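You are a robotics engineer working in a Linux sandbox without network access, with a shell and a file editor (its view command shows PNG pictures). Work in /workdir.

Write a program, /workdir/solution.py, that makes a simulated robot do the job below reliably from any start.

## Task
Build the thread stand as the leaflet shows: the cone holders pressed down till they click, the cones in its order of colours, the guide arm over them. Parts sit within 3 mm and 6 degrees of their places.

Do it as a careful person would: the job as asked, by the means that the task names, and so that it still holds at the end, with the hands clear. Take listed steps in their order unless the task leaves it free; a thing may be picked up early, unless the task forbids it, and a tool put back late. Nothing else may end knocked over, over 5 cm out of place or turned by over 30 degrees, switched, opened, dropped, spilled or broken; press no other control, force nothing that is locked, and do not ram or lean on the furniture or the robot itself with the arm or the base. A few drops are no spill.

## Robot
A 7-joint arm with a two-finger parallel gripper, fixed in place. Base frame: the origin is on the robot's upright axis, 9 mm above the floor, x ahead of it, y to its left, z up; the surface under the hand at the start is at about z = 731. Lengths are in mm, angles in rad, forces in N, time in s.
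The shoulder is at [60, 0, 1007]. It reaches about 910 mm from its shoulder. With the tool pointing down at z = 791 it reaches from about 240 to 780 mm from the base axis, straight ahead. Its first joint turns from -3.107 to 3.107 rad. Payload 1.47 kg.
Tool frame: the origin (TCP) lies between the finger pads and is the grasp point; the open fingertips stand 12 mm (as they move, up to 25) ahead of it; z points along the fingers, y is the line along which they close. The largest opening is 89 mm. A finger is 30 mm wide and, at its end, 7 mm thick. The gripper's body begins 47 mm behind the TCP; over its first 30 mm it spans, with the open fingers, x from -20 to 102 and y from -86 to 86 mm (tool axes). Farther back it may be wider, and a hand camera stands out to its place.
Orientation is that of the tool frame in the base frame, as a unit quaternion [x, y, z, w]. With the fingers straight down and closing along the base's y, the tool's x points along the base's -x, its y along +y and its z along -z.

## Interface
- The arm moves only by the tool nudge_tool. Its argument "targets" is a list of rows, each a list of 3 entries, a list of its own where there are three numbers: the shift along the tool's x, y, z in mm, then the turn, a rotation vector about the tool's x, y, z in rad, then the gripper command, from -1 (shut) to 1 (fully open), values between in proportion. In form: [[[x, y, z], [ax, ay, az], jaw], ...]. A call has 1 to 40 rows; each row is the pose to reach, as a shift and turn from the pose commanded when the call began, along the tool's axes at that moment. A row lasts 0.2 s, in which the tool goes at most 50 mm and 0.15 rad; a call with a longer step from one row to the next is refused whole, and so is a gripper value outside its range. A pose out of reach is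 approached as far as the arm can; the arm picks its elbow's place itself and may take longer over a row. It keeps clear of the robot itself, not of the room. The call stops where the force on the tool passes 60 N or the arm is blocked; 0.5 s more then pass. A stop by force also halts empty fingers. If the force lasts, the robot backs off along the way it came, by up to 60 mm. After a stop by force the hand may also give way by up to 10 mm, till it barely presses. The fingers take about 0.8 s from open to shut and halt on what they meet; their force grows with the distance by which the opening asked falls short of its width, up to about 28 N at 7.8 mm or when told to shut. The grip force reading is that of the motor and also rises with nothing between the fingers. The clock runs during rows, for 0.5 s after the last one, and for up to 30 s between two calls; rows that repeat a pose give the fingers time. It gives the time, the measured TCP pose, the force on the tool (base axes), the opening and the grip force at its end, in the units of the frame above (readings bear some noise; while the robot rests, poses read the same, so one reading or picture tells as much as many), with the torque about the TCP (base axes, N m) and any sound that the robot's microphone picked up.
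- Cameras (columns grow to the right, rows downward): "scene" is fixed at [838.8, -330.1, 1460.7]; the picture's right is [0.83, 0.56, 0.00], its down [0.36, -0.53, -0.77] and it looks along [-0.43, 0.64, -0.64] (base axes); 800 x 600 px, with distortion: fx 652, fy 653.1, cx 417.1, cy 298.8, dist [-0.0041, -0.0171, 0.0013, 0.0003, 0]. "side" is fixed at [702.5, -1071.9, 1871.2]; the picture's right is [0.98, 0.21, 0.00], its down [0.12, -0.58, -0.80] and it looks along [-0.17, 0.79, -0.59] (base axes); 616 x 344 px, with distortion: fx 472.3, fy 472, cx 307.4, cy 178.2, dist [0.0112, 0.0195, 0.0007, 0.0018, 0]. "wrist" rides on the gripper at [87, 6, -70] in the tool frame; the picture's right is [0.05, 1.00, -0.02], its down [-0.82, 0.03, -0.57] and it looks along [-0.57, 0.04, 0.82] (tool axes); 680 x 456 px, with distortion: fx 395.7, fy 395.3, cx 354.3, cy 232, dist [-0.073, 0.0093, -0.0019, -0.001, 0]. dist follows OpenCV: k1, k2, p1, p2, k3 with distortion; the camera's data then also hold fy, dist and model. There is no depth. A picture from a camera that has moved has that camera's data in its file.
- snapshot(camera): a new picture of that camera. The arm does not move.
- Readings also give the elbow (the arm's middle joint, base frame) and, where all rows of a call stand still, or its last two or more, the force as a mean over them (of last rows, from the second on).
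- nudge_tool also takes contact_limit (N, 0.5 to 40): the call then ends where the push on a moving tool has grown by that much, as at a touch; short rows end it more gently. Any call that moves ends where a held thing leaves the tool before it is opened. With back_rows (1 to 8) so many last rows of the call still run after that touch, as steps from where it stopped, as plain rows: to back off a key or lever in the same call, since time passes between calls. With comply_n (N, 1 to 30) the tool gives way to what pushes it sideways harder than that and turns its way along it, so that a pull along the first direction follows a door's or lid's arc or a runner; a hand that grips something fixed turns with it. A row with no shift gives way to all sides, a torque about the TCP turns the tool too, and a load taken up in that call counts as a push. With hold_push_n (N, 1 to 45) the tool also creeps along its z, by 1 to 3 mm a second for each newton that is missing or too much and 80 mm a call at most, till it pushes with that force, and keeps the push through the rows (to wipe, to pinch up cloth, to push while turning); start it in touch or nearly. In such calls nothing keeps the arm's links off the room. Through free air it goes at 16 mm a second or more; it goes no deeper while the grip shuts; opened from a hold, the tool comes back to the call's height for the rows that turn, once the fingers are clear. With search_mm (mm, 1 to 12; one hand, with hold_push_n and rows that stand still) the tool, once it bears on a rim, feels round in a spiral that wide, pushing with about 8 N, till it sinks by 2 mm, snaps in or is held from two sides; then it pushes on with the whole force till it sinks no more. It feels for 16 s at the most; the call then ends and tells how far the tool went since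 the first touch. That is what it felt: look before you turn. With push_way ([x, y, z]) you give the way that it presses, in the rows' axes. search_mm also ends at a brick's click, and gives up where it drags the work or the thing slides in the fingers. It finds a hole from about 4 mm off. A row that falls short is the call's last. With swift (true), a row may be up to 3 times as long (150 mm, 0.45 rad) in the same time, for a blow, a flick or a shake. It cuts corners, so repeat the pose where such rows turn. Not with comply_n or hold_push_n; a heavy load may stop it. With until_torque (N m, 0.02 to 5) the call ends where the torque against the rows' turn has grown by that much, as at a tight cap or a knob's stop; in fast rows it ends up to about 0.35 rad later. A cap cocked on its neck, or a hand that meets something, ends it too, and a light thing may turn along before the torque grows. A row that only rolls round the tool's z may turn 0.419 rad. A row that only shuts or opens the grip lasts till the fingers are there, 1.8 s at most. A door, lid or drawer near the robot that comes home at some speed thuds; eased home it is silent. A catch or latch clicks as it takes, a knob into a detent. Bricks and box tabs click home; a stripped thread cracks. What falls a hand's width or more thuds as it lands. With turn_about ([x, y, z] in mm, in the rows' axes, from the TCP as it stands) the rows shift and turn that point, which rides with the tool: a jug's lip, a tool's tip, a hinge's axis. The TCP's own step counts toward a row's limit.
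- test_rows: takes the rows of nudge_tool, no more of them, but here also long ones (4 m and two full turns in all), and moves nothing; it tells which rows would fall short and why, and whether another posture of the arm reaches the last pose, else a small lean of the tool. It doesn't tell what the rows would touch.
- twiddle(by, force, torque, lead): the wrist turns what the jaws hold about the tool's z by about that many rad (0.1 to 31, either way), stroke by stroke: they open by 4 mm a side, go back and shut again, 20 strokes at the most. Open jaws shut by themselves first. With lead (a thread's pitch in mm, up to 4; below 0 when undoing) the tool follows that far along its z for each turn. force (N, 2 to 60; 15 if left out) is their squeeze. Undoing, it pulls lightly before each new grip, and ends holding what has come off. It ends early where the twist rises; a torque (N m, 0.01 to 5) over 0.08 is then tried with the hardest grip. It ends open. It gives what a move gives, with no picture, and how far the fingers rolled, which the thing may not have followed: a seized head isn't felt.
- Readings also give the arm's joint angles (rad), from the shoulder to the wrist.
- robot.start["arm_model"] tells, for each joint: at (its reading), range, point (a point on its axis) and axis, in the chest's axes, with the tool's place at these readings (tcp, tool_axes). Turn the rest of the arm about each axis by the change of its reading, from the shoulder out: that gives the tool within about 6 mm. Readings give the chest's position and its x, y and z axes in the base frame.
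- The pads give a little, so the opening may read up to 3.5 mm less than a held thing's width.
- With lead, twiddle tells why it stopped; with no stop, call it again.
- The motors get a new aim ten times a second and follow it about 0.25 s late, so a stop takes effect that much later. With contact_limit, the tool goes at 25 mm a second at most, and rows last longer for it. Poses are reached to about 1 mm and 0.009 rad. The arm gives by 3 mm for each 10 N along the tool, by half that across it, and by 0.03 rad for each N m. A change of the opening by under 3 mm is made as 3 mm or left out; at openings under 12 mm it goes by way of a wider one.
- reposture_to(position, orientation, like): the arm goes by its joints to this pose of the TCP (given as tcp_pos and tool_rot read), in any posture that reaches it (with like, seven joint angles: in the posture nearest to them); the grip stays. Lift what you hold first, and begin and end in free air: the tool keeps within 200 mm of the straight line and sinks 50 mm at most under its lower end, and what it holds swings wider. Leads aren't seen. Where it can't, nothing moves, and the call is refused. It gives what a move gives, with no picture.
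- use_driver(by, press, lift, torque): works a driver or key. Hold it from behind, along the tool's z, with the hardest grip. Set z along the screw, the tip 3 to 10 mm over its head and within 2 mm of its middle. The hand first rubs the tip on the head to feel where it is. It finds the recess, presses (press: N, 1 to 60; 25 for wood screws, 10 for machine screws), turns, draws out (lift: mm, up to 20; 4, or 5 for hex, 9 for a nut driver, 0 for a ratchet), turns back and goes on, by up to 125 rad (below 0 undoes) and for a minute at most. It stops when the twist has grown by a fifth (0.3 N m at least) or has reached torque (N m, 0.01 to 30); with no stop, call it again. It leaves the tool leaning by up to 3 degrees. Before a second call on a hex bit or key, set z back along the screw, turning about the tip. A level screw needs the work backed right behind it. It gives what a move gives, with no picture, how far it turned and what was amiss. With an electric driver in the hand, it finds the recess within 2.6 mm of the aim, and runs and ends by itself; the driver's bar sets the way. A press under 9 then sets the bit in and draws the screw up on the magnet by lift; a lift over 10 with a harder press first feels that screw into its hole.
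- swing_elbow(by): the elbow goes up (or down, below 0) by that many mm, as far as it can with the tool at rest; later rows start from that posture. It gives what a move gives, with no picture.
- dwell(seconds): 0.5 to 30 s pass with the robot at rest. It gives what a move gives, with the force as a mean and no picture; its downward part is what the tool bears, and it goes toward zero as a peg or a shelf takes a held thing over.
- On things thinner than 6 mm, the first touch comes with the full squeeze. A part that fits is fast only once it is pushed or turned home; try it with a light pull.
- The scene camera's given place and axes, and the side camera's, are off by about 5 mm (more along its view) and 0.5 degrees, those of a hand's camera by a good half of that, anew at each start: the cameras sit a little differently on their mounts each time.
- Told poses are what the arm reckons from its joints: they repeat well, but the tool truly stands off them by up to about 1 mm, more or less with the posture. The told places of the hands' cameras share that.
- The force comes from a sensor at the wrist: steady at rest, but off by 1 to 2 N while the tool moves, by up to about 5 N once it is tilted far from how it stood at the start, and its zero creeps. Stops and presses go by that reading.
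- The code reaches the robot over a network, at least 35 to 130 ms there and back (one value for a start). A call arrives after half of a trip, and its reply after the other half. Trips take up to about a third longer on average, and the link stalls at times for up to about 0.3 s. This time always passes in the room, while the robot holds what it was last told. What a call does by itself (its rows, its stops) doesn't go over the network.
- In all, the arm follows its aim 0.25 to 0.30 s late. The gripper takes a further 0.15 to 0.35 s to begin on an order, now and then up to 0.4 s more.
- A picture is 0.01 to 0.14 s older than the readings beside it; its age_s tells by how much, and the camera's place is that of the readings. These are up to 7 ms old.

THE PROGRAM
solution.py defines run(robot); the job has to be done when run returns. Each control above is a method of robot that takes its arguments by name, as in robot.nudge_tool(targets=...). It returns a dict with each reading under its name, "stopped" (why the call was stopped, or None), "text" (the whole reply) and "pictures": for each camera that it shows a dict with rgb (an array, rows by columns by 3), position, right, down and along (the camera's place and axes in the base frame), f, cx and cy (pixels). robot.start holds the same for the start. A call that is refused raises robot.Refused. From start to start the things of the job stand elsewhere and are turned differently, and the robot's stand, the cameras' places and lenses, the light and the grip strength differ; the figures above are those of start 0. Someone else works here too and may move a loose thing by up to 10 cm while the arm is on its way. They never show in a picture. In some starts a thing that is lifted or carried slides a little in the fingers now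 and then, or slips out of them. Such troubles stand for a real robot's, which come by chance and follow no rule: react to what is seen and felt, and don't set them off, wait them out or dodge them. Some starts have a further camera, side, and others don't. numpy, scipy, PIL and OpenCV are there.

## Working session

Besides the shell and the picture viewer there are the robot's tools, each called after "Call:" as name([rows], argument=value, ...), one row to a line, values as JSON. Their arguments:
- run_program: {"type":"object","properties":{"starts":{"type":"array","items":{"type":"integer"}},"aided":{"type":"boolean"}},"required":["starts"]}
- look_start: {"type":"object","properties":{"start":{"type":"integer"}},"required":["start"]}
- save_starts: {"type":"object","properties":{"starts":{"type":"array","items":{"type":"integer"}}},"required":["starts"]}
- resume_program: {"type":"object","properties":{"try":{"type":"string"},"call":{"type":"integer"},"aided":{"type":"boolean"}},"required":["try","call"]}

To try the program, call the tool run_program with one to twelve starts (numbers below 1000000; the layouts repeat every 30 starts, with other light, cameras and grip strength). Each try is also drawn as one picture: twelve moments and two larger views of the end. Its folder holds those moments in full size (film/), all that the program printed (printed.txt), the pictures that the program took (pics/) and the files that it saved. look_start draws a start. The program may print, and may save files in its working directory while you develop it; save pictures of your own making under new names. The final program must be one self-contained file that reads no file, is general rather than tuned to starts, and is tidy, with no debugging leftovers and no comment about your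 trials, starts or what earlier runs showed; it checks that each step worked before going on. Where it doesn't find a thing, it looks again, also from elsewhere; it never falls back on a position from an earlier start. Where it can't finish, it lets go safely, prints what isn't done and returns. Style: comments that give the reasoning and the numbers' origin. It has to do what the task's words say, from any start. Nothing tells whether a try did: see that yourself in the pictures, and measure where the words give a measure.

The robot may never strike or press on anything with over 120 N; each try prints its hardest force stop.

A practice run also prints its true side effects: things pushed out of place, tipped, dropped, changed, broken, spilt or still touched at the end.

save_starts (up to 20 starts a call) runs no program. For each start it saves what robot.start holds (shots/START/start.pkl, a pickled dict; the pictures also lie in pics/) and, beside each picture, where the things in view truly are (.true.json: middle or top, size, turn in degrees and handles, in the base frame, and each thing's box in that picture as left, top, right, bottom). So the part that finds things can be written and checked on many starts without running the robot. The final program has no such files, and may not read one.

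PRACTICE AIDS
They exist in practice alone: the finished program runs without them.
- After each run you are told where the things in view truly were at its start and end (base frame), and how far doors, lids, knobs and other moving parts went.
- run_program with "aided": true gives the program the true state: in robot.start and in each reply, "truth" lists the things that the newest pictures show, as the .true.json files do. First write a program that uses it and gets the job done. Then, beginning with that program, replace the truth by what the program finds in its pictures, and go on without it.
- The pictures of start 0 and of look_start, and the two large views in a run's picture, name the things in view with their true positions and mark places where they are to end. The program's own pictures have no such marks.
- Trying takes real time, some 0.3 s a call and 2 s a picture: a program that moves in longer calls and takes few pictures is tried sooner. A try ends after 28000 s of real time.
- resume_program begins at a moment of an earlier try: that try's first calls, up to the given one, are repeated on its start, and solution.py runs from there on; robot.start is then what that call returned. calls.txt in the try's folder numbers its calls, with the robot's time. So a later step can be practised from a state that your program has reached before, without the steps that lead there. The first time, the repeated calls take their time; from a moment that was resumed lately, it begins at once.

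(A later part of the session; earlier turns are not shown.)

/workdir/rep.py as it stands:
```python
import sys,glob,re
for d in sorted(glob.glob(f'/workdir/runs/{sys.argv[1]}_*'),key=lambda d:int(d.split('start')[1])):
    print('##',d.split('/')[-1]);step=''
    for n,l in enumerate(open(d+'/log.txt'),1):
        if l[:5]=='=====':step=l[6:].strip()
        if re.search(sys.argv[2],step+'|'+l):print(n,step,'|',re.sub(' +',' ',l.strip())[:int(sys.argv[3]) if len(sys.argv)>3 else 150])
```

```bash
cd /workdir && ls && wc -l src/*.py && python3 rep.py 023 "DROP|ANEW|TRUE|PRINT|CRASH|STAND MOVED" 130
```

```text
__pycache__
dev.py
drop.py
e2.py
e3.py
e4.py
ease.py
ed.py
heldstat.py
lg.sh
mk.sh
mkd.sh
mke.sh
mont.py
off.py
old
pics
rep.py
runs
shots
slips.py
solution.py
src
start0
t10.py
t11.py
t12.py
t13.py
t14.py
t15.py
t3.py
t4.py
t5.py
t6.py
t7.py
t8.py
t9.py
tr.py
v
    26 src/00_head.py
   143 src/10_view.py
   190 src/20_shape.py
    93 src/25_fit.py
   186 src/30_parts.py
   236 src/40_arm.py
   344 src/50_bench.py
   238 src/60_scene.py
   225 src/70_plan.py
   486 src/80_job.py
  2167 total
## 023_start2
102 dish 0 | DROP [311.5 321.4 880.5]
103 dish 0 | PRINT dish: dropped
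124 dish 0 | ANEW dish (array([301.06, 315.97, 751.07]), 0.0)
125 dish 0 | TRUE ((300, 316, 751), 0)
234 cushion 0 | DROP [304.6 454.9 882.9]
235 cushion 0 | PRINT cushion: dropped
253 cushion 0 | ANEW cushion (array([271.78, 478.14, 750.62]), 0.0)
254 cushion 0 | TRUE ((270, 478, 751), 0)
352 holder -1 | DROP [442.9 308.5 971.8]
353 holder -1 | PRINT cone holder: dropped
382 holder -1 | ANEW holder (array([512.17, 253.64, 776.21]), 1.6979233385777852)
383 holder -1 | TRUE ((511, 254, 776), 97)
401 holder -1 | PRINT cone holder: the picture doesn't show it sitting in the fingers as it was taken
432 holder -1 | ANEW holder (array([242.79, 368.47, 763.11]), 1.6707963267948966)
433 holder -1 | TRUE ((242, 368, 762), 97)
523 holder 1 | DROP [ 484.9 196.6 1047.6]
524 holder 1 | PRINT cone holder: dropped
555 holder 1 | ANEW holder (array([273.83, 335.04, 763.11]), 1.6707963267948966)
556 holder 1 | TRUE ((272, 335, 762), 97)
611 gold -1 | DROP [ 467.9 336.5 1120.3]
612 gold -1 | PRINT gold cone: dropped
635 gold -1 | ANEW gold (array([556.76, 507. , 769.5 ]), 1.6707963267948966)
636 gold -1 | TRUE ((555, 509, 769), 94)
637 gold -1 | PRINT gold cone: it lies where the hand can't take it
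657 gold -1 | ANEW gold (array([556.68, 508.14, 769.5 ]), 1.6707963267948966)
658 gold -1 | TRUE ((555, 509, 769), 94)
659 gold -1 | PRINT gold cone: it lies where the hand can't take it
675 gold -1 | ANEW gold (array([559.61, 503.38, 769.5 ]), 1.6707963267948966)
676 gold -1 | TRUE ((555, 509, 769), 94)
677 gold -1 | PRINT gold cone: it lies where the hand can't take it
700 gold -1 | ANEW gold (array([557.1 , 504.5 , 772.21]), 1.5481164478858327)
701 gold -1 | TRUE ((555, 509, 769), 94)
702 gold -1 | PRINT gold cone: it lies where the hand can't take it
719 gold -1 | ANEW gold (array([557.07, 507.3 , 769.5 ]), 1.6707963267948966)
720 gold -1 | TRUE ((555, 509, 769), 94)
721 gold -1 | PRINT gold cone: it lies where the hand can't take it
747 gold -1 | ANEW gold (array([556.64, 507.38, 769.5 ]), 1.6707963267948966)
748 gold -1 | TRUE ((555, 509, 769), 94)
749 gold -1 | PRINT gold cone: it lies where the hand can't take it
761 gold -1 | ANEW gold (array([555.61, 509.76, 769.5 ]), 1.6707963267948966)
762 gold -1 | TRUE ((555, 509, 769), 94)
763 gold -1 | PRINT gold cone: it lies where the hand can't take it
774 gold -1 | ANEW gold None
775 gold -1 | TRUE ((555, 509, 769), 94)
799 gold -1 | ANEW gold (array([556.18, 507.86, 769.5 ]), 1.6707963267948966)
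800 gold -1 | TRUE ((555, 509, 769), 94)
801 gold -1 | PRINT gold cone: it lies where the hand can't take it
813 gold -1 | ANEW gold None
814 gold -1 | TRUE ((555, 509, 769), 94)
838 gold -1 | ANEW gold (array([556.23, 507.88, 769.5 ]), 1.6707963267948966)
839 gold -1 | TRUE ((555, 509, 769), 94)
840 gold -1 | PRINT gold cone: it lies where the hand can't take it
841 gold -1 | PRINT Stopped: it lies where the hand can't take it. Not mounted: gold cone, rust cone, navy cone, mast, guide arm.
## 023_start3
128 dish 1 | DROP [611. 29.7 885. ]
129 dish 1 | PRINT dish: dropped
151 dish 1 | ANEW dish (array([613.22, 28.33, 756.09]), 0.0)
152 dish 1 | TRUE ((613, 28, 754), 0)
311 holder -1 | DROP [ 431.5 0.7 1076.5]
312 holder -1 | PRINT cone holder: dropped
341 holder -1 | ANEW holder (array([380.94, -50.2 , 774.76]), 2.091628235317848)
342 holder -1 | TRUE ((380, -50, 774), 120)
390 holder -1 | ANEW holder (array([405.51, 272.09, 769.08]), 1.6707963267948966)
391 holder -1 | TRUE ((405, 272, 766), 97)
482 holder 1 | DROP [411.2 231.1 925.3]
483 holder 1 | PRINT cone holder: dropped
507 holder 1 | ANEW holder (array([298.4 , 180.37, 769.08]), 1.6707963267948966)
508 holder 1 | TRUE ((298, 180, 766), 97)
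564 gold -1 | DROP [572.7 -41.9 951.8]
565 gold -1 | PRINT gold cone: dropped
592 gold -1 | ANEW gold (array([ 543.44, -161.41, 775.96]), 1.6707963267948966)
593 gold -1 | TRUE ((543, -162, 774), 94)
700 mast 0 | DROP [ 561.3 -111.7 1082.2]
701 mast 0 | PRINT mast: dropped
720 mast 0 | ANEW mast (array([ 565.26, -129.69, 881.45]), 0.0)
721 mast 0 | TRUE ((565, -130, 880), 0)
780 guide 0 | DROP [ 660.8 316. 1074. ]
781 guide 0 | PRINT guide arm: dropped
803 guide 0 | ANEW guide (array([677.05, 356.41, 766.59]), 0.0)
804 guide 0 | TRUE ((677, 356, 765), 0)
835 guide 0 | PRINT The thread stand is built.
## 023_start6
125 dish 1 | PRINT dish: the picture doesn't show the dish as it was thought to lie
148 dish 1 | ANEW dish (array([633.62, 260.04, 744.77]), 0.0)
149 dish 1 | TRUE ((634, 260, 744), 0)
412 gold -1 | DROP [413.6 14.2 959.9]
413 gold -1 | PRINT gold cone: dropped
440 gold -1 | ANEW gold (array([297.84, 33.8 , 764.06]), 1.6707963267948966)
441 gold -1 | TRUE ((298, 34, 763), 95)
444 gold -1 | PRINT gold cone: the arm fell short of its goal
462 gold -1 | PRINT gold cone: the arm fell short of its goal
480 gold -1 | PRINT gold cone: the arm fell short of its goal
499 gold -1 | PRINT gold cone: the arm fell short of its goal
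517 gold -1 | PRINT gold cone: the arm fell short of its goal
536 gold -1 | PRINT gold cone: the arm fell short of its goal
554 gold -1 | PRINT gold cone: the arm fell short of its goal
573 gold -1 | PRINT gold cone: the arm fell short of its goal
591 gold -1 | PRINT gold cone: the arm fell short of its goal
592 gold -1 | PRINT Stopped: the arm fell short of its goal. Not mounted: gold cone, rust cone, navy cone, mast, guide arm.
## 023_start9
69 dish -1 | PRINT dish: the picture doesn't show the dish as it was thought to lie
99 dish -1 | ANEW dish (array([533.85, 51.04, 750.58]), 0.0)
100 dish -1 | TRUE ((533, 52, 749), 0)
116 dish -1 | DROP [534.9 50.2 880. ]
117 dish -1 | PRINT dish: dropped
143 dish -1 | ANEW dish (array([531.53, 55.02, 750.58]), 0.0)
144 dish -1 | TRUE ((530, 56, 749), 0)
214 dish 1 | PRINT dish: it slipped out of the fingers
243 dish 1 | ANEW dish (array([664.22, -81.74, 750.58]), 0.0)
244 dish 1 | TRUE ((663, -80, 749), 0)
288 cushion -1 | DROP [ 563.1 -130.3 883.8]
289 cushion -1 | PRINT cushion: dropped
320 cushion -1 | ANEW cushion (array([584.63, -93.6 , 762.23]), 0.5582476855792019)
321 cushion -1 | TRUE ((584, -93, 761), 33)
577 gold -1 | DROP [ 389. -373.1 964.5]
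578 gold -1 | PRINT gold cone: dropped
608 gold -1 | ANEW gold (array([ 324.32, -466.7 , 768.88]), 1.6707963267948966)
609 gold -1 | TRUE ((324, -466, 767), 95)
715 mast 0 | DROP [ 518.7 -335.3 1060.8]
716 mast 0 | PRINT mast: dropped
735 mast 0 | ANEW mast (array([ 545.65, -497.31, 754.23]), 1.5819394061636536)
736 mast 0 | TRUE ((545, -495, 750), 90)
774 mast 0 | ANEW mast (array([ 284.88, -641.58, 751.34]), 1.5686207606031122)
775 mast 0 | TRUE ((286, -640, 750), 90)
827 guide 0 | DROP [ 494.3 -149.2 1044.9]
828 guide 0 | PRINT guide arm: dropped
856 guide 0 | ANEW guide (array([504.03, -94.98, 767. ]), 0.20474580556091895)
857 guide 0 | TRUE ((503, -94, 767), 12)
903 guide 0 | ANEW guide (array([741.21, 41.8 , 760.24]), 0.0)
904 guide 0 | TRUE ((740, 43, 759), 0)
920 guide 0 | PRINT guide arm: it slipped out of the fingers
949 guide 0 | ANEW guide (array([517.2 , -95.02, 783.54]), 0.8141549577039746)
950 guide 0 | TRUE ((516, -94, 784), 47)
983 guide 0 | PRINT The thread stand is built.
## 023_start11
278 holder -1 | DROP [558.6 36.9 893.8]
279 holder -1 | PRINT cone holder: dropped
307 holder -1 | ANEW holder (array([457.22, -5.14, 752.1 ]), 1.6707963267948966)
308 holder -1 | TRUE ((457, -6, 750), 97)
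350 holder -1 | ANEW holder (array([482.61, 204.72, 752.1 ]), 1.6707963267948966)
351 holder -1 | TRUE ((483, 205, 750), 97)
580 mast 0 | DROP [ 590.6 -69.6 1053.4]
581 mast 0 | PRINT mast: dropped
605 mast 0 | ANEW mast (array([ 484.47, -269.29, 747.48]), 1.6305882163451337)
606 mast 0 | TRUE ((484, -270, 748), 94)
658 guide 0 | DROP [ 526. 74. 1054.6]
659 guide 0 | PRINT guide arm: dropped
684 guide 0 | ANEW guide (array([595.06, 90.06, 760.99]), 0.11975105617879893)
685 guide 0 | TRUE ((595, 90, 762), 7)
717 guide 0 | PRINT The thread stand is built.
## 023_start13
74 dish -1 | DROP [479.6 156.4 869.1]
75 dish -1 | PRINT dish: dropped
104 dish -1 | ANEW dish (array([463.98, 205.97, 739.89]), 0.0)
105 dish -1 | TRUE ((463, 206, 748), 20)
117 dish -1 | PRINT dish: the picture doesn't show the dish as it was thought to lie
139 dish -1 | ANEW dish (array([653.94, 106.14, 739.89]), 0.0)
140 dish -1 | TRUE ((654, 106, 739), 0)
238 cushion -1 | DROP [492.9 66.6 869.2]
239 cushion -1 | PRINT cushion: dropped
264 cushion -1 | ANEW cushion (array([410.52, 119.35, 739.46]), 0.0)
265 cushion -1 | TRUE ((410, 119, 739), 0)
319 cushion 0 | DROP [547.8 180.3 870.7]
320 cushion 0 | PRINT cushion: dropped
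340 cushion 0 | ANEW cushion (array([548.61, 221.84, 739.46]), 0.0)
341 cushion 0 | TRUE ((548, 222, 739), 0)
439 holder -1 | DROP [566.2 -3.3 884.8]
440 holder -1 | PRINT cone holder: dropped
463 holder -1 | ANEW holder (array([ 590.79, -140.39, 751.37]), 1.6707963267948966)
464 holder -1 | TRUE ((590, -141, 750), 97)
510 holder -1 | ANEW holder (array([ 669.11, -117.44, 751.37]), 1.6707963267948966)
511 holder -1 | TRUE ((669, -118, 750), 97)
603 holder 1 | DROP [480.2 -89.8 895.2]
604 holder 1 | PRINT cone holder: dropped
638 holder 1 | ANEW holder (array([541.3 , -94.83, 761.81]), 1.5179148302288612)
639 holder 1 | TRUE ((537, -97, 763), 97)
648 holder 1 | PRINT cone holder: the fingers met something on their way down
670 holder 1 | PRINT cone holder: the fingers met something on their way down
691 holder 1 | PRINT cone holder: the fingers met something on their way down
712 holder 1 | PRINT cone holder: the fingers met something on their way down
733 holder 1 | PRINT cone holder: the fingers met something on their way down
754 holder 1 | PRINT cone holder: the fingers met something on their way down
775 holder 1 | PRINT cone holder: the fingers met something on their way down
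798 holder 1 | PRINT cone holder: the picture doesn't show the cone holder as it was thought to lie
826 holder 1 | ANEW holder None
827 holder 1 | TRUE ((490, -18, 779), 0) ((492, 66, 779), 0) ((555, -80, 763), 97)
858 holder 1 | ANEW holder (array([555.63, -79.21, 765.2 ]), 1.7003288083696844)
859 holder 1 | TRUE ((555, -80, 763), 97)
903 holder 1 | ANEW holder (array([ 701.09, -226.89, 754.26]), 0.0)
904 holder 1 | TRUE ((701, -227, 753), 0)
905 holder 1 | PRINT Stopped: it can't be brought to its seat. Not mounted: cone holder, gold cone, rust cone, navy cone, mast, guide arm.
## 023_start23
127 dish 1 | DROP [421.2 193.7 884.8]
128 dish 1 | PRINT dish: dropped
157 dish 1 | ANEW dish None
158 dish 1 | TRUE ((446, 340, 768), 0) ((459, 251, 768), 0) ((399, 199, 761), 15)
188 dish 1 | ANEW dish (array([399.2 , 199.86, 754.48]), 0.0)
189 dish 1 | TRUE ((399, 199, 761), 15)
200 dish 1 | PRINT dish: the picture doesn't show the dish as it was thought to lie
229 dish 1 | ANEW dish (array([399.06, 199.5 , 761.59]), 0.268561905915268)
230 dish 1 | TRUE ((399, 199, 761), 15)
316 cushion 0 | DROP [483.3 338.3 891.1]
317 cushion 0 | PRINT cushion: dropped
340 cushion 0 | ANEW cushion (array([480.78, 381.88, 767.62]), 0.034146185819931715)
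341 cushion 0 | TRUE ((481, 381, 767), 0)
480 holder 0 | DROP [460.1 245. 903.5]
481 holder 0 | PRINT cone holder: dropped
515 holder 0 | ANEW holder (array([359.25, 211.45, 766.71]), 1.6707963267948966)
516 holder 0 | TRUE ((359, 210, 765), 97)
592 holder 1 | ANEW holder (array([439.9 , -12.9 , 766.71]), 1.6707963267948966)
593 holder 1 | TRUE ((440, -13, 765), 97)
611 holder 1 | DROP [398.4 41.8 883.2]
612 holder 1 | PRINT cone holder: dropped
640 holder 1 | ANEW holder (array([368.99, 73.24, 769.8 ]), 3.141592653589793)
641 holder 1 | TRUE
689 holder 1 | ANEW holder (array([439.29, 6.98, 766.71]), 1.6707963267948966)
690 holder 1 | TRUE ((439, 7, 765), 97)
836 mast 0 | DROP [ 631.6 185.9 1069.7]
837 mast 0 | PRINT mast: dropped
856 mast 0 | ANEW mast (array([590.66, 173.09, 768.52]), 1.4725977028684467)
857 mast 0 | TRUE ((591, 173, 766), 85)
923 guide 0 | DROP [ 414.1 245.6 1058.4]
924 guide 0 | PRINT guide arm: dropped
936 guide 0 | STAND MOVED [458.54 239.39 749.1 ]
948 guide 0 | ANEW guide (array([381.42, 252.26, 771.89]), 0.19976600768258773)
949 guide 0 | TRUE ((381, 252, 772), 12)
987 guide 0 | ANEW guide (array([ 687.43, -166.86, 764.37]), 0.0)
988 guide 0 | TRUE ((687, -166, 764), 0)
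1071 guide 0 | PRINT guide arm: it bears on something instead of sliding on
1101 guide 0 | ANEW guide (array([477.93, 575.14, 764.37]), 0.0)
1102 guide 0 | TRUE ((478, 574, 764), 0)
1186 guide 0 | PRINT guide arm: it bears on something instead of sliding on
1213 guide 0 | ANEW guide (array([477.95, 573.75, 764.37]), 1.4901161193847656e-08)
1214 guide 0 | TRUE ((478, 573, 764), 0)
1225 guide 0 | PRINT guide arm: the picture doesn't show the guide arm as it was thought to lie
1243 guide 0 | ANEW guide (array([553.57, 533.51, 764.37]), 0.0)
1244 guide 0 | TRUE ((553, 533, 764), 0)
1327 guide 0 | PRINT guide arm: it bears on something instead of sliding on
1356 guide 0 | ANEW guide (array([478.18, 573.23, 764.37]), 0.0)
1357 guide 0 | TRUE ((478, 573, 764), 0)
1442 guide 0 | PRINT guide arm: it bears on something instead of sliding on
1470 guide 0 | ANEW guide (array([478.5 , 573.01, 764.37]), 0.0)
1471 guide 0 | TRUE ((478, 573, 764), 0)
1555 guide 0 | PRINT guide arm: it bears on something instead of sliding on
1586 guide 0 | ANEW guide (array([479.62, 573.44, 764.37]), 0.0)
1587 guide 0 | TRUE ((479, 573, 764), 0)
1672 guide 0 | PRINT guide arm: it bears on something instead of sliding on
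1701 guide 0 | ANEW guide (array([478.06, 573.21, 764.37]), 1.4901161193847656e-08)
1702 guide 0 | TRUE ((478, 573, 764), 0)
1787 guide 0 | PRINT guide arm: it bears on something instead of sliding on
1788 guide 0 | PRINT Stopped: it bears on something instead of sliding on. Not mounted: guide arm.
1816 guide 0 | ANEW guide (array([479.41, 573.11, 764.37]), 0.0)
1817 guide 0 | TRUE ((479, 573, 764), 0)
## 023_start25
148 cushion -1 | PRINT cushion: the picture doesn't show the cushion as it was thought to lie
166 cushion -1 | ANEW cushion (array([ 81.31, 555.99, 739.17]), 0.0)
167 cushion -1 | TRUE ((81, 557, 739), 0)
301 holder -1 | DROP [475.1 403. 885.3]
302 holder -1 | PRINT cone holder: dropped
336 holder -1 | ANEW holder (array([529.24, 384.82, 765.47]), 1.6906102178966858)
337 holder -1 | TRUE ((529, 385, 764), 97)
381 holder -1 | ANEW holder (array([302.28, 366.56, 751.54]), 1.6707963267948966)
382 holder -1 | TRUE ((302, 367, 750), 97)
555 rust 0 | DROP [517. 256.9 929.6]
556 rust 0 | PRINT rust cone: dropped
584 rust 0 | ANEW rust (array([554.13, 75.83, 759.28]), 1.6116053698325348)
585 rust 0 | TRUE ((553, 76, 758), 95)
662 mast 0 | DROP [ 574.2 287.8 1047.7]
663 mast 0 | PRINT mast: dropped
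683 mast 0 | ANEW mast (array([578.23, 304.69, 750.05]), 1.6484514951284122)
684 mast 0 | TRUE ((578, 305, 751), 86)
748 guide 0 | PRINT The thread stand is built.
```

```bash
cd /workdir && cat src/70_plan.py
```

```text
# ---------------------------------------------------------------- planning

# For each part: the height at which it is held, its width there, and how far below that point
# the fingers reach. Tall parts are held above their centre of mass, so that they hang straight.
GRIP = {"dish": (5.2, 57.4, 4.0), "cushion": (4.8, 49.8, 3.3), "holder": (25.0, 34.6, 9.0),
        "guide": (19.0, 23.0, 11.0), "mast": (220.0, 12.8, 16.0),
        **dict.fromkeys(CONES, (72.0, 44.7, 12.0))}
# Leaning outwards gives the reach for far parts; past -0.55 the camera would touch the bench.
LEANS = (0.0, 0.15, -0.15, 0.3, -0.3, 0.45, -0.45, -0.55, 0.6, 0.75, 0.9, 1.0, 1.1)
AWKWARD = 20.0      # the cost of a pose that may turn the wrist over; more than any lean's
Grasp = collections.namedtuple("Grasp", "cost tool opening")
OVER_ALL = 135.0    # 20 mm above the tallest cones, wherever someone may have put them


def grip_point(part):
    # A fallen mast is taken nearer its middle, or its weight would swing it in the fingers.
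    return part.world([0, 0, 155 if part.shape is SHAPES["fallen mast"] else GRIP[part.kind][0]])


def grip_width(part):
    return GRIP[part.kind][1] * part.scale


def spins_of(kind):
    """The turns about its own axis that leave a part as it was."""
    return [about_z(a) for a in np.arange(0, 6.28, SYMMETRY.get(kind, np.pi / 12))]


class Planner:
    """Chooses grasps, ways of setting down and routes that the arm can reach and has room for."""

    def __init__(self, arm, scene):
        self.arm, self.scene = arm, scene

    def lowest(self, tool):
        """The height of the lowest point of the hand and of what it holds."""
        bodies, held = [self.arm.hand(tool, 30)], self.scene.held
        if held:
            bodies.append(held.moved(tool @ held.pose))
        return min(b.corners()[:, 2].min() for b in bodies)

    def raised(self, tool, height):
        """The pose lifted till its lowest point is this high over the bench, within reach."""
        tool = tool.shifted(max(0, self.scene.floor + height - self.lowest(tool)) * UP)
        while self.arm.posture(tool)[0] < 5 and self.arm.radius(tool.p) > 300:
            tool = tool.shifted(-5 * level(self.arm.azimuth(tool.p)))
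        return tool

    def route(self, goal, least_height, step):
        """Up, round and down, at the lowest height at which the way is clear by 30 mm."""
        arm, scene, points = self.arm, self.scene, self.scene.obstacles()

        def room(tool):
            return arm.room(tool, arm.opening if scene.held else WIDE_OPEN, points, scene.floor,
                            scene.held)

        routes, enough = [], min(30, max(room(goal) - 2, 15))
        # A load is carried round the mast rather than high over it.
        middle = (arm.radius(arm.aim.p) + arm.radius(goal.p)) / 2
        detours = [d for d in (60, 120, 180) if scene.held and middle - d > 330
                   and norm((goal.p - arm.aim.p)[:2]) > d]
        for height, inward in itertools.product(np.arange(least_height, 380, 25), [0] + detours):
            a, b = self.raised(arm.aim, height), self.raised(goal, height)
            across = [a] + [self.raised(tool, height) for tool in arm.arc(a, b, 0.9 * step, inward)]
            routes.append((min(map(room, across)), across + [goal]))
            if routes[-1][0] > enough:
                break
        LOG("ROUTE", height, inward, max(r[0] for r in routes))
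        return max(routes, key=lambda route: route[0])[1]

    def headings(self, part):
        """The sides from which level fingers close on the part squarely."""
        if part.kind in SYMMETRY:
            normals = [side * axis for axis in part.pose.R.T[:2] for side in (1, -1)]
            most_level = min(abs(n[2]) for n in normals)
            return [bearing(n) + np.pi / 2 for n in normals if abs(n[2]) < most_level + 0.2]
        if np.sin(part.pose.tilt) > 0.1:
            return bearing(part.pose.R[:, 2]) + np.array([0, np.pi])
        return self.arm.azimuth(part.pose.p) + np.arange(24) * np.pi / 12

    def grasp_pose(self, part, heading, lean):
        """The tool's pose with the grip point well inside the pads' lowest corner."""
        point, R, side = grip_point(part), hand_axes(heading, lean), 1 if lean >= 0 else -1
        depth = min(GRIP[part.kind][2] * part.scale, point[2] - self.scene.floor - 1.2)
        inset = min(15.0, 0.3 * max(depth, 1) / max(np.tan(abs(lean)), 1e-3))
        corner = point - depth * UP - side * inset * level(heading)
        return Pose(corner - R @ [-15.0 * side, 0, tip_ahead(grip_width(part))], R)

    def square_grasps(self, part):
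        """(tool, opening) for all leans and all sides that meet the part squarely."""
        for lean, heading in itertools.product(LEANS, self.headings(part)):
            yield self.grasp_pose(part, heading, lean), min(grip_width(part) + 18, WIDE_OPEN)

    def tight_grasps(self, part):
        """The same for a part that is hemmed in: with the fingers barely open and, if it lies,
        also askew, canted round its axis and elsewhere along it."""
        axis, point = part.pose.R[:, 2], grip_point(part)
        skin, variants = part.world(np.vstack(part.shape.skin)), [(0, 0, 0)]
        if abs(axis[2]) < 0.7 and HEIGHT[part.kind] > 35:
            variants = (lattice(span(1.5, 0.3), (0, 0.3, -0.3), [0]) if part.kind == "holder" else
                        lattice(span(0.6, 0.3), (0, 0.3, -0.3), (0, -25, 15, -50)))
        for lean, heading, (skew, cant, along) in itertools.product(
                (0, 0.3, -0.3), self.headings(part), variants):
            tool, R = self.grasp_pose(part, heading + skew, lean), turn(cant * axis)
            tool = Pose(point + R @ (tool.p - point) + along * axis, R @ tool.R)
            x, y, z = tool.inverse()(skin).T
            opening = 2 * np.abs(y[(np.abs(x) < 18) & (z < 30)]).max(initial=0) + 7
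            if opening < WIDE_OPEN:
                sunk = self.scene.floor + 1.2 - fingers(tool, opening).corners()[:, 2].min()
                yield tool.shifted(max(sunk, 0) * UP), opening

    @staticmethod
    def in_hand(part, tool):
        """The part in the tool's frame, once the fingers have centred and squared it."""
        R, across = tool.R.T @ part.pose.R, np.array([0.0, -1.0, 0.0])
        if part.kind == "guide" or abs(R[1, 2]) > 0.7:
            normal = max((side * axis for axis in R.T for side in (1, -1)), key=across.dot)
            R = shortest_turn(normal, across) @ R
        else:
            axis = unit(R[:, 2] * [1, 0, 1])
            R = np.column_stack([np.cross(across, axis), across, axis])
        point = tool.inverse()(grip_point(part)) * [1, 0, 1]
        return part.moved(Pose(point - grip_point(part.moved(Pose(R=R))), R))

    def grasp(self, part, goals, *gone):
        """The best grasp from which the part can be put at one of the goals; its cost is infinite
        if there is none. The bodies in gone are no obstacles."""
        arm, points = self.arm, self.scene.obstacles(part, *gone)
        with_it = points
        if part.shape is SHAPES["fallen mast"]:     # its far ends may be in the hand's way
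            skin = part.world(np.vstack(part.shape.skin))
            with_it = np.vstack([points, skin[norm(skin - grip_point(part)) > 70]])
        best, hemmed_in = Grasp(np.inf, None, None), True
        for ways in (self.square_grasps, self.tight_grasps):
            options = [Grasp(self.strain(tool), tool, opening) for tool, opening in ways(part)]
            for cost, tool, opening in sorted(options, key=lambda option: option.cost):
                if cost > best.cost:
                    break
                if not (arm.reaches(tool) and arm.reaches(tool.shifted(50 * UP))):
                    continue
                # What the part lies on is below the fingertips, and no obstacle.
                above = with_it[with_it[:, 2] > self.lowest(tool) - 0.5]
                room = arm.room(tool, opening, above, self.scene.floor)
                hemmed_in &= room < 2 or cost > AWKWARD
                cost += 0.3 * max(0, 15 - room)
                setting = (room >= 2 and cost < best.cost
                           and self.setting(self.in_hand(part, tool), goals, points))
                if setting and cost + AWKWARD * arm.awkward(setting[0]) < best.cost:
                    best = Grasp(cost + AWKWARD * arm.awkward(setting[0]), tool, opening)
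            if not hemmed_in:
                break
        return best

    def strain(self, tool):
        """A cost for leaning and rolling the hand."""
        lean, roll = np.arccos(np.clip(-tool.R[2, 2], -1, 1)), self.arm.coordinates(tool)[5]
        return 6 * lean + 0.5 * abs(roll) + AWKWARD * self.arm.awkward(tool)

    def setting(self, held, goals, points, spare=1.0):
        """(tool, drop) for the first goal that the held part can be put at. Flat parts may be let
        go some way up their pin, which is longer than the fingers."""
        arm, opening = self.arm, grip_width(held) + 12
        pairs = [(goal @ held.pose.inverse(), goal) for goal in goals]
        pairs = [pair for pair in pairs if pair[0].R[2, 2] < 0.3 - 0.25 * spare]
        for tool, goal in sorted(pairs, key=lambda pair: arm.awkward(pair[0])):
            if all(arm.reaches(tool.shifted(z * UP), spare) for z in (0, 50 + 50 * spare)):
                on_edge = HEIGHT[held.kind] < 35 and goal.tilt > 1
                on_pin = HEIGHT[held.kind] < 20 and goal.p[2] > self.scene.floor + 12
                for drop in range(0, 19 if on_edge else 40 if on_pin else 1, 3):
                    room = arm.room(tool.shifted(drop * UP), opening, points, self.scene.floor)
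                    if room > 4 * spare:
                        return tool, drop
        return None

    def seat_goals(self, kind, slot):
        """The part's seat in all its turns; first those with the fingers clear of its row."""
        seat = self.scene.seat(kind, slot)
        return [seat @ Pose(R=R) for R in sorted(spins_of(kind), key=lambda R: -R[0, 0])]

    def free_spots(self, part, count=5):
        """Roomy places on the bench, in easy reach and near the part."""
        arm, scene = self.arm, self.scene
        spots = np.array([arm.place(r, arm.azimuth(scene.base.pose.p) + a, scene.floor)
                          for r, a in lattice(np.arange(380, 720, 30), span(1.3, 0.05))])
        free = cKDTree(scene.obstacles(part)[:, :2]).query(spots[:, :2])[0]
        free = np.minimum(free, [within(scene.top, spot) - 20 for spot in spots])
        need = norm((part.corners() - part.middle())[:, :2]).max() + 15
        merit = np.minimum(free, need + 70) - 0.1 * norm(spots - part.middle()) - 1e3 * (free < need)
        chosen = []
        for _ in range(count):
            chosen.append(spots[merit.argmax()])
            merit[norm(spots - chosen[-1]) < 100] -= 500
        return chosen

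    def bench_goals(self, part, turns):
        """The part at the free spots, in each of these turns from the robot's point of view."""
        goals = []
        for spot, R in itertools.product(self.free_spots(part), turns):
            body = part.moved(Pose(R=about_z(self.arm.azimuth(spot)) @ R))
            goals.append(laid(body.moved(body.pose.shifted(spot - body.middle())), spot[2]).pose)
        return goals

    def stopovers(self, part, onward=None):
        """Goals on the bench for a part that can't go straight on to the onward goals, as
        (cost of the detour, goals), the most useful first."""
        spins = sorted(spins_of("dish"), key=lambda R: -R[0, 0])
        if part.kind == "guide":
            spins = [R @ about_z(-np.pi / 2) for R in spins]
        if part.shape is not SHAPES["fallen mast"]:
            yield 12, self.bench_goals(part, spins)
        if part.kind in ("dish", "guide"):
            # Let go on its edge 18 degrees past upright, it falls right side up.
            sides = (0,) if part.kind == "guide" else (np.pi / 2, -np.pi / 2)
            yield 14, self.bench_goals(part, [R @ turn(1.25 * level(a))
                                              for R in spins for a in sides])
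        elif part.kind != "cushion":
            # Lying the right way, with room behind it, it can be taken with a strong lean.
            flat = turn([0, -np.pi / 2 - 0.1 * (part.kind != "mast"), 0])
            lying = self.bench_goals(part, [R @ flat for R in spins_of("dish")[::2]])
            handy = (goal for goal in lying
                     if onward and self.grasp(part.moved(goal), onward, part).cost < AWKWARD)
            for cost, goals in ((14, itertools.islice(handy, 6)), (60, lying)):
                yield cost, [goal @ Pose(R=about_z(a)) for goal in goals for a in (0, np.pi)]
        yield 120, self.bench_goals(part, [R @ part.pose.R for R in spins])
```

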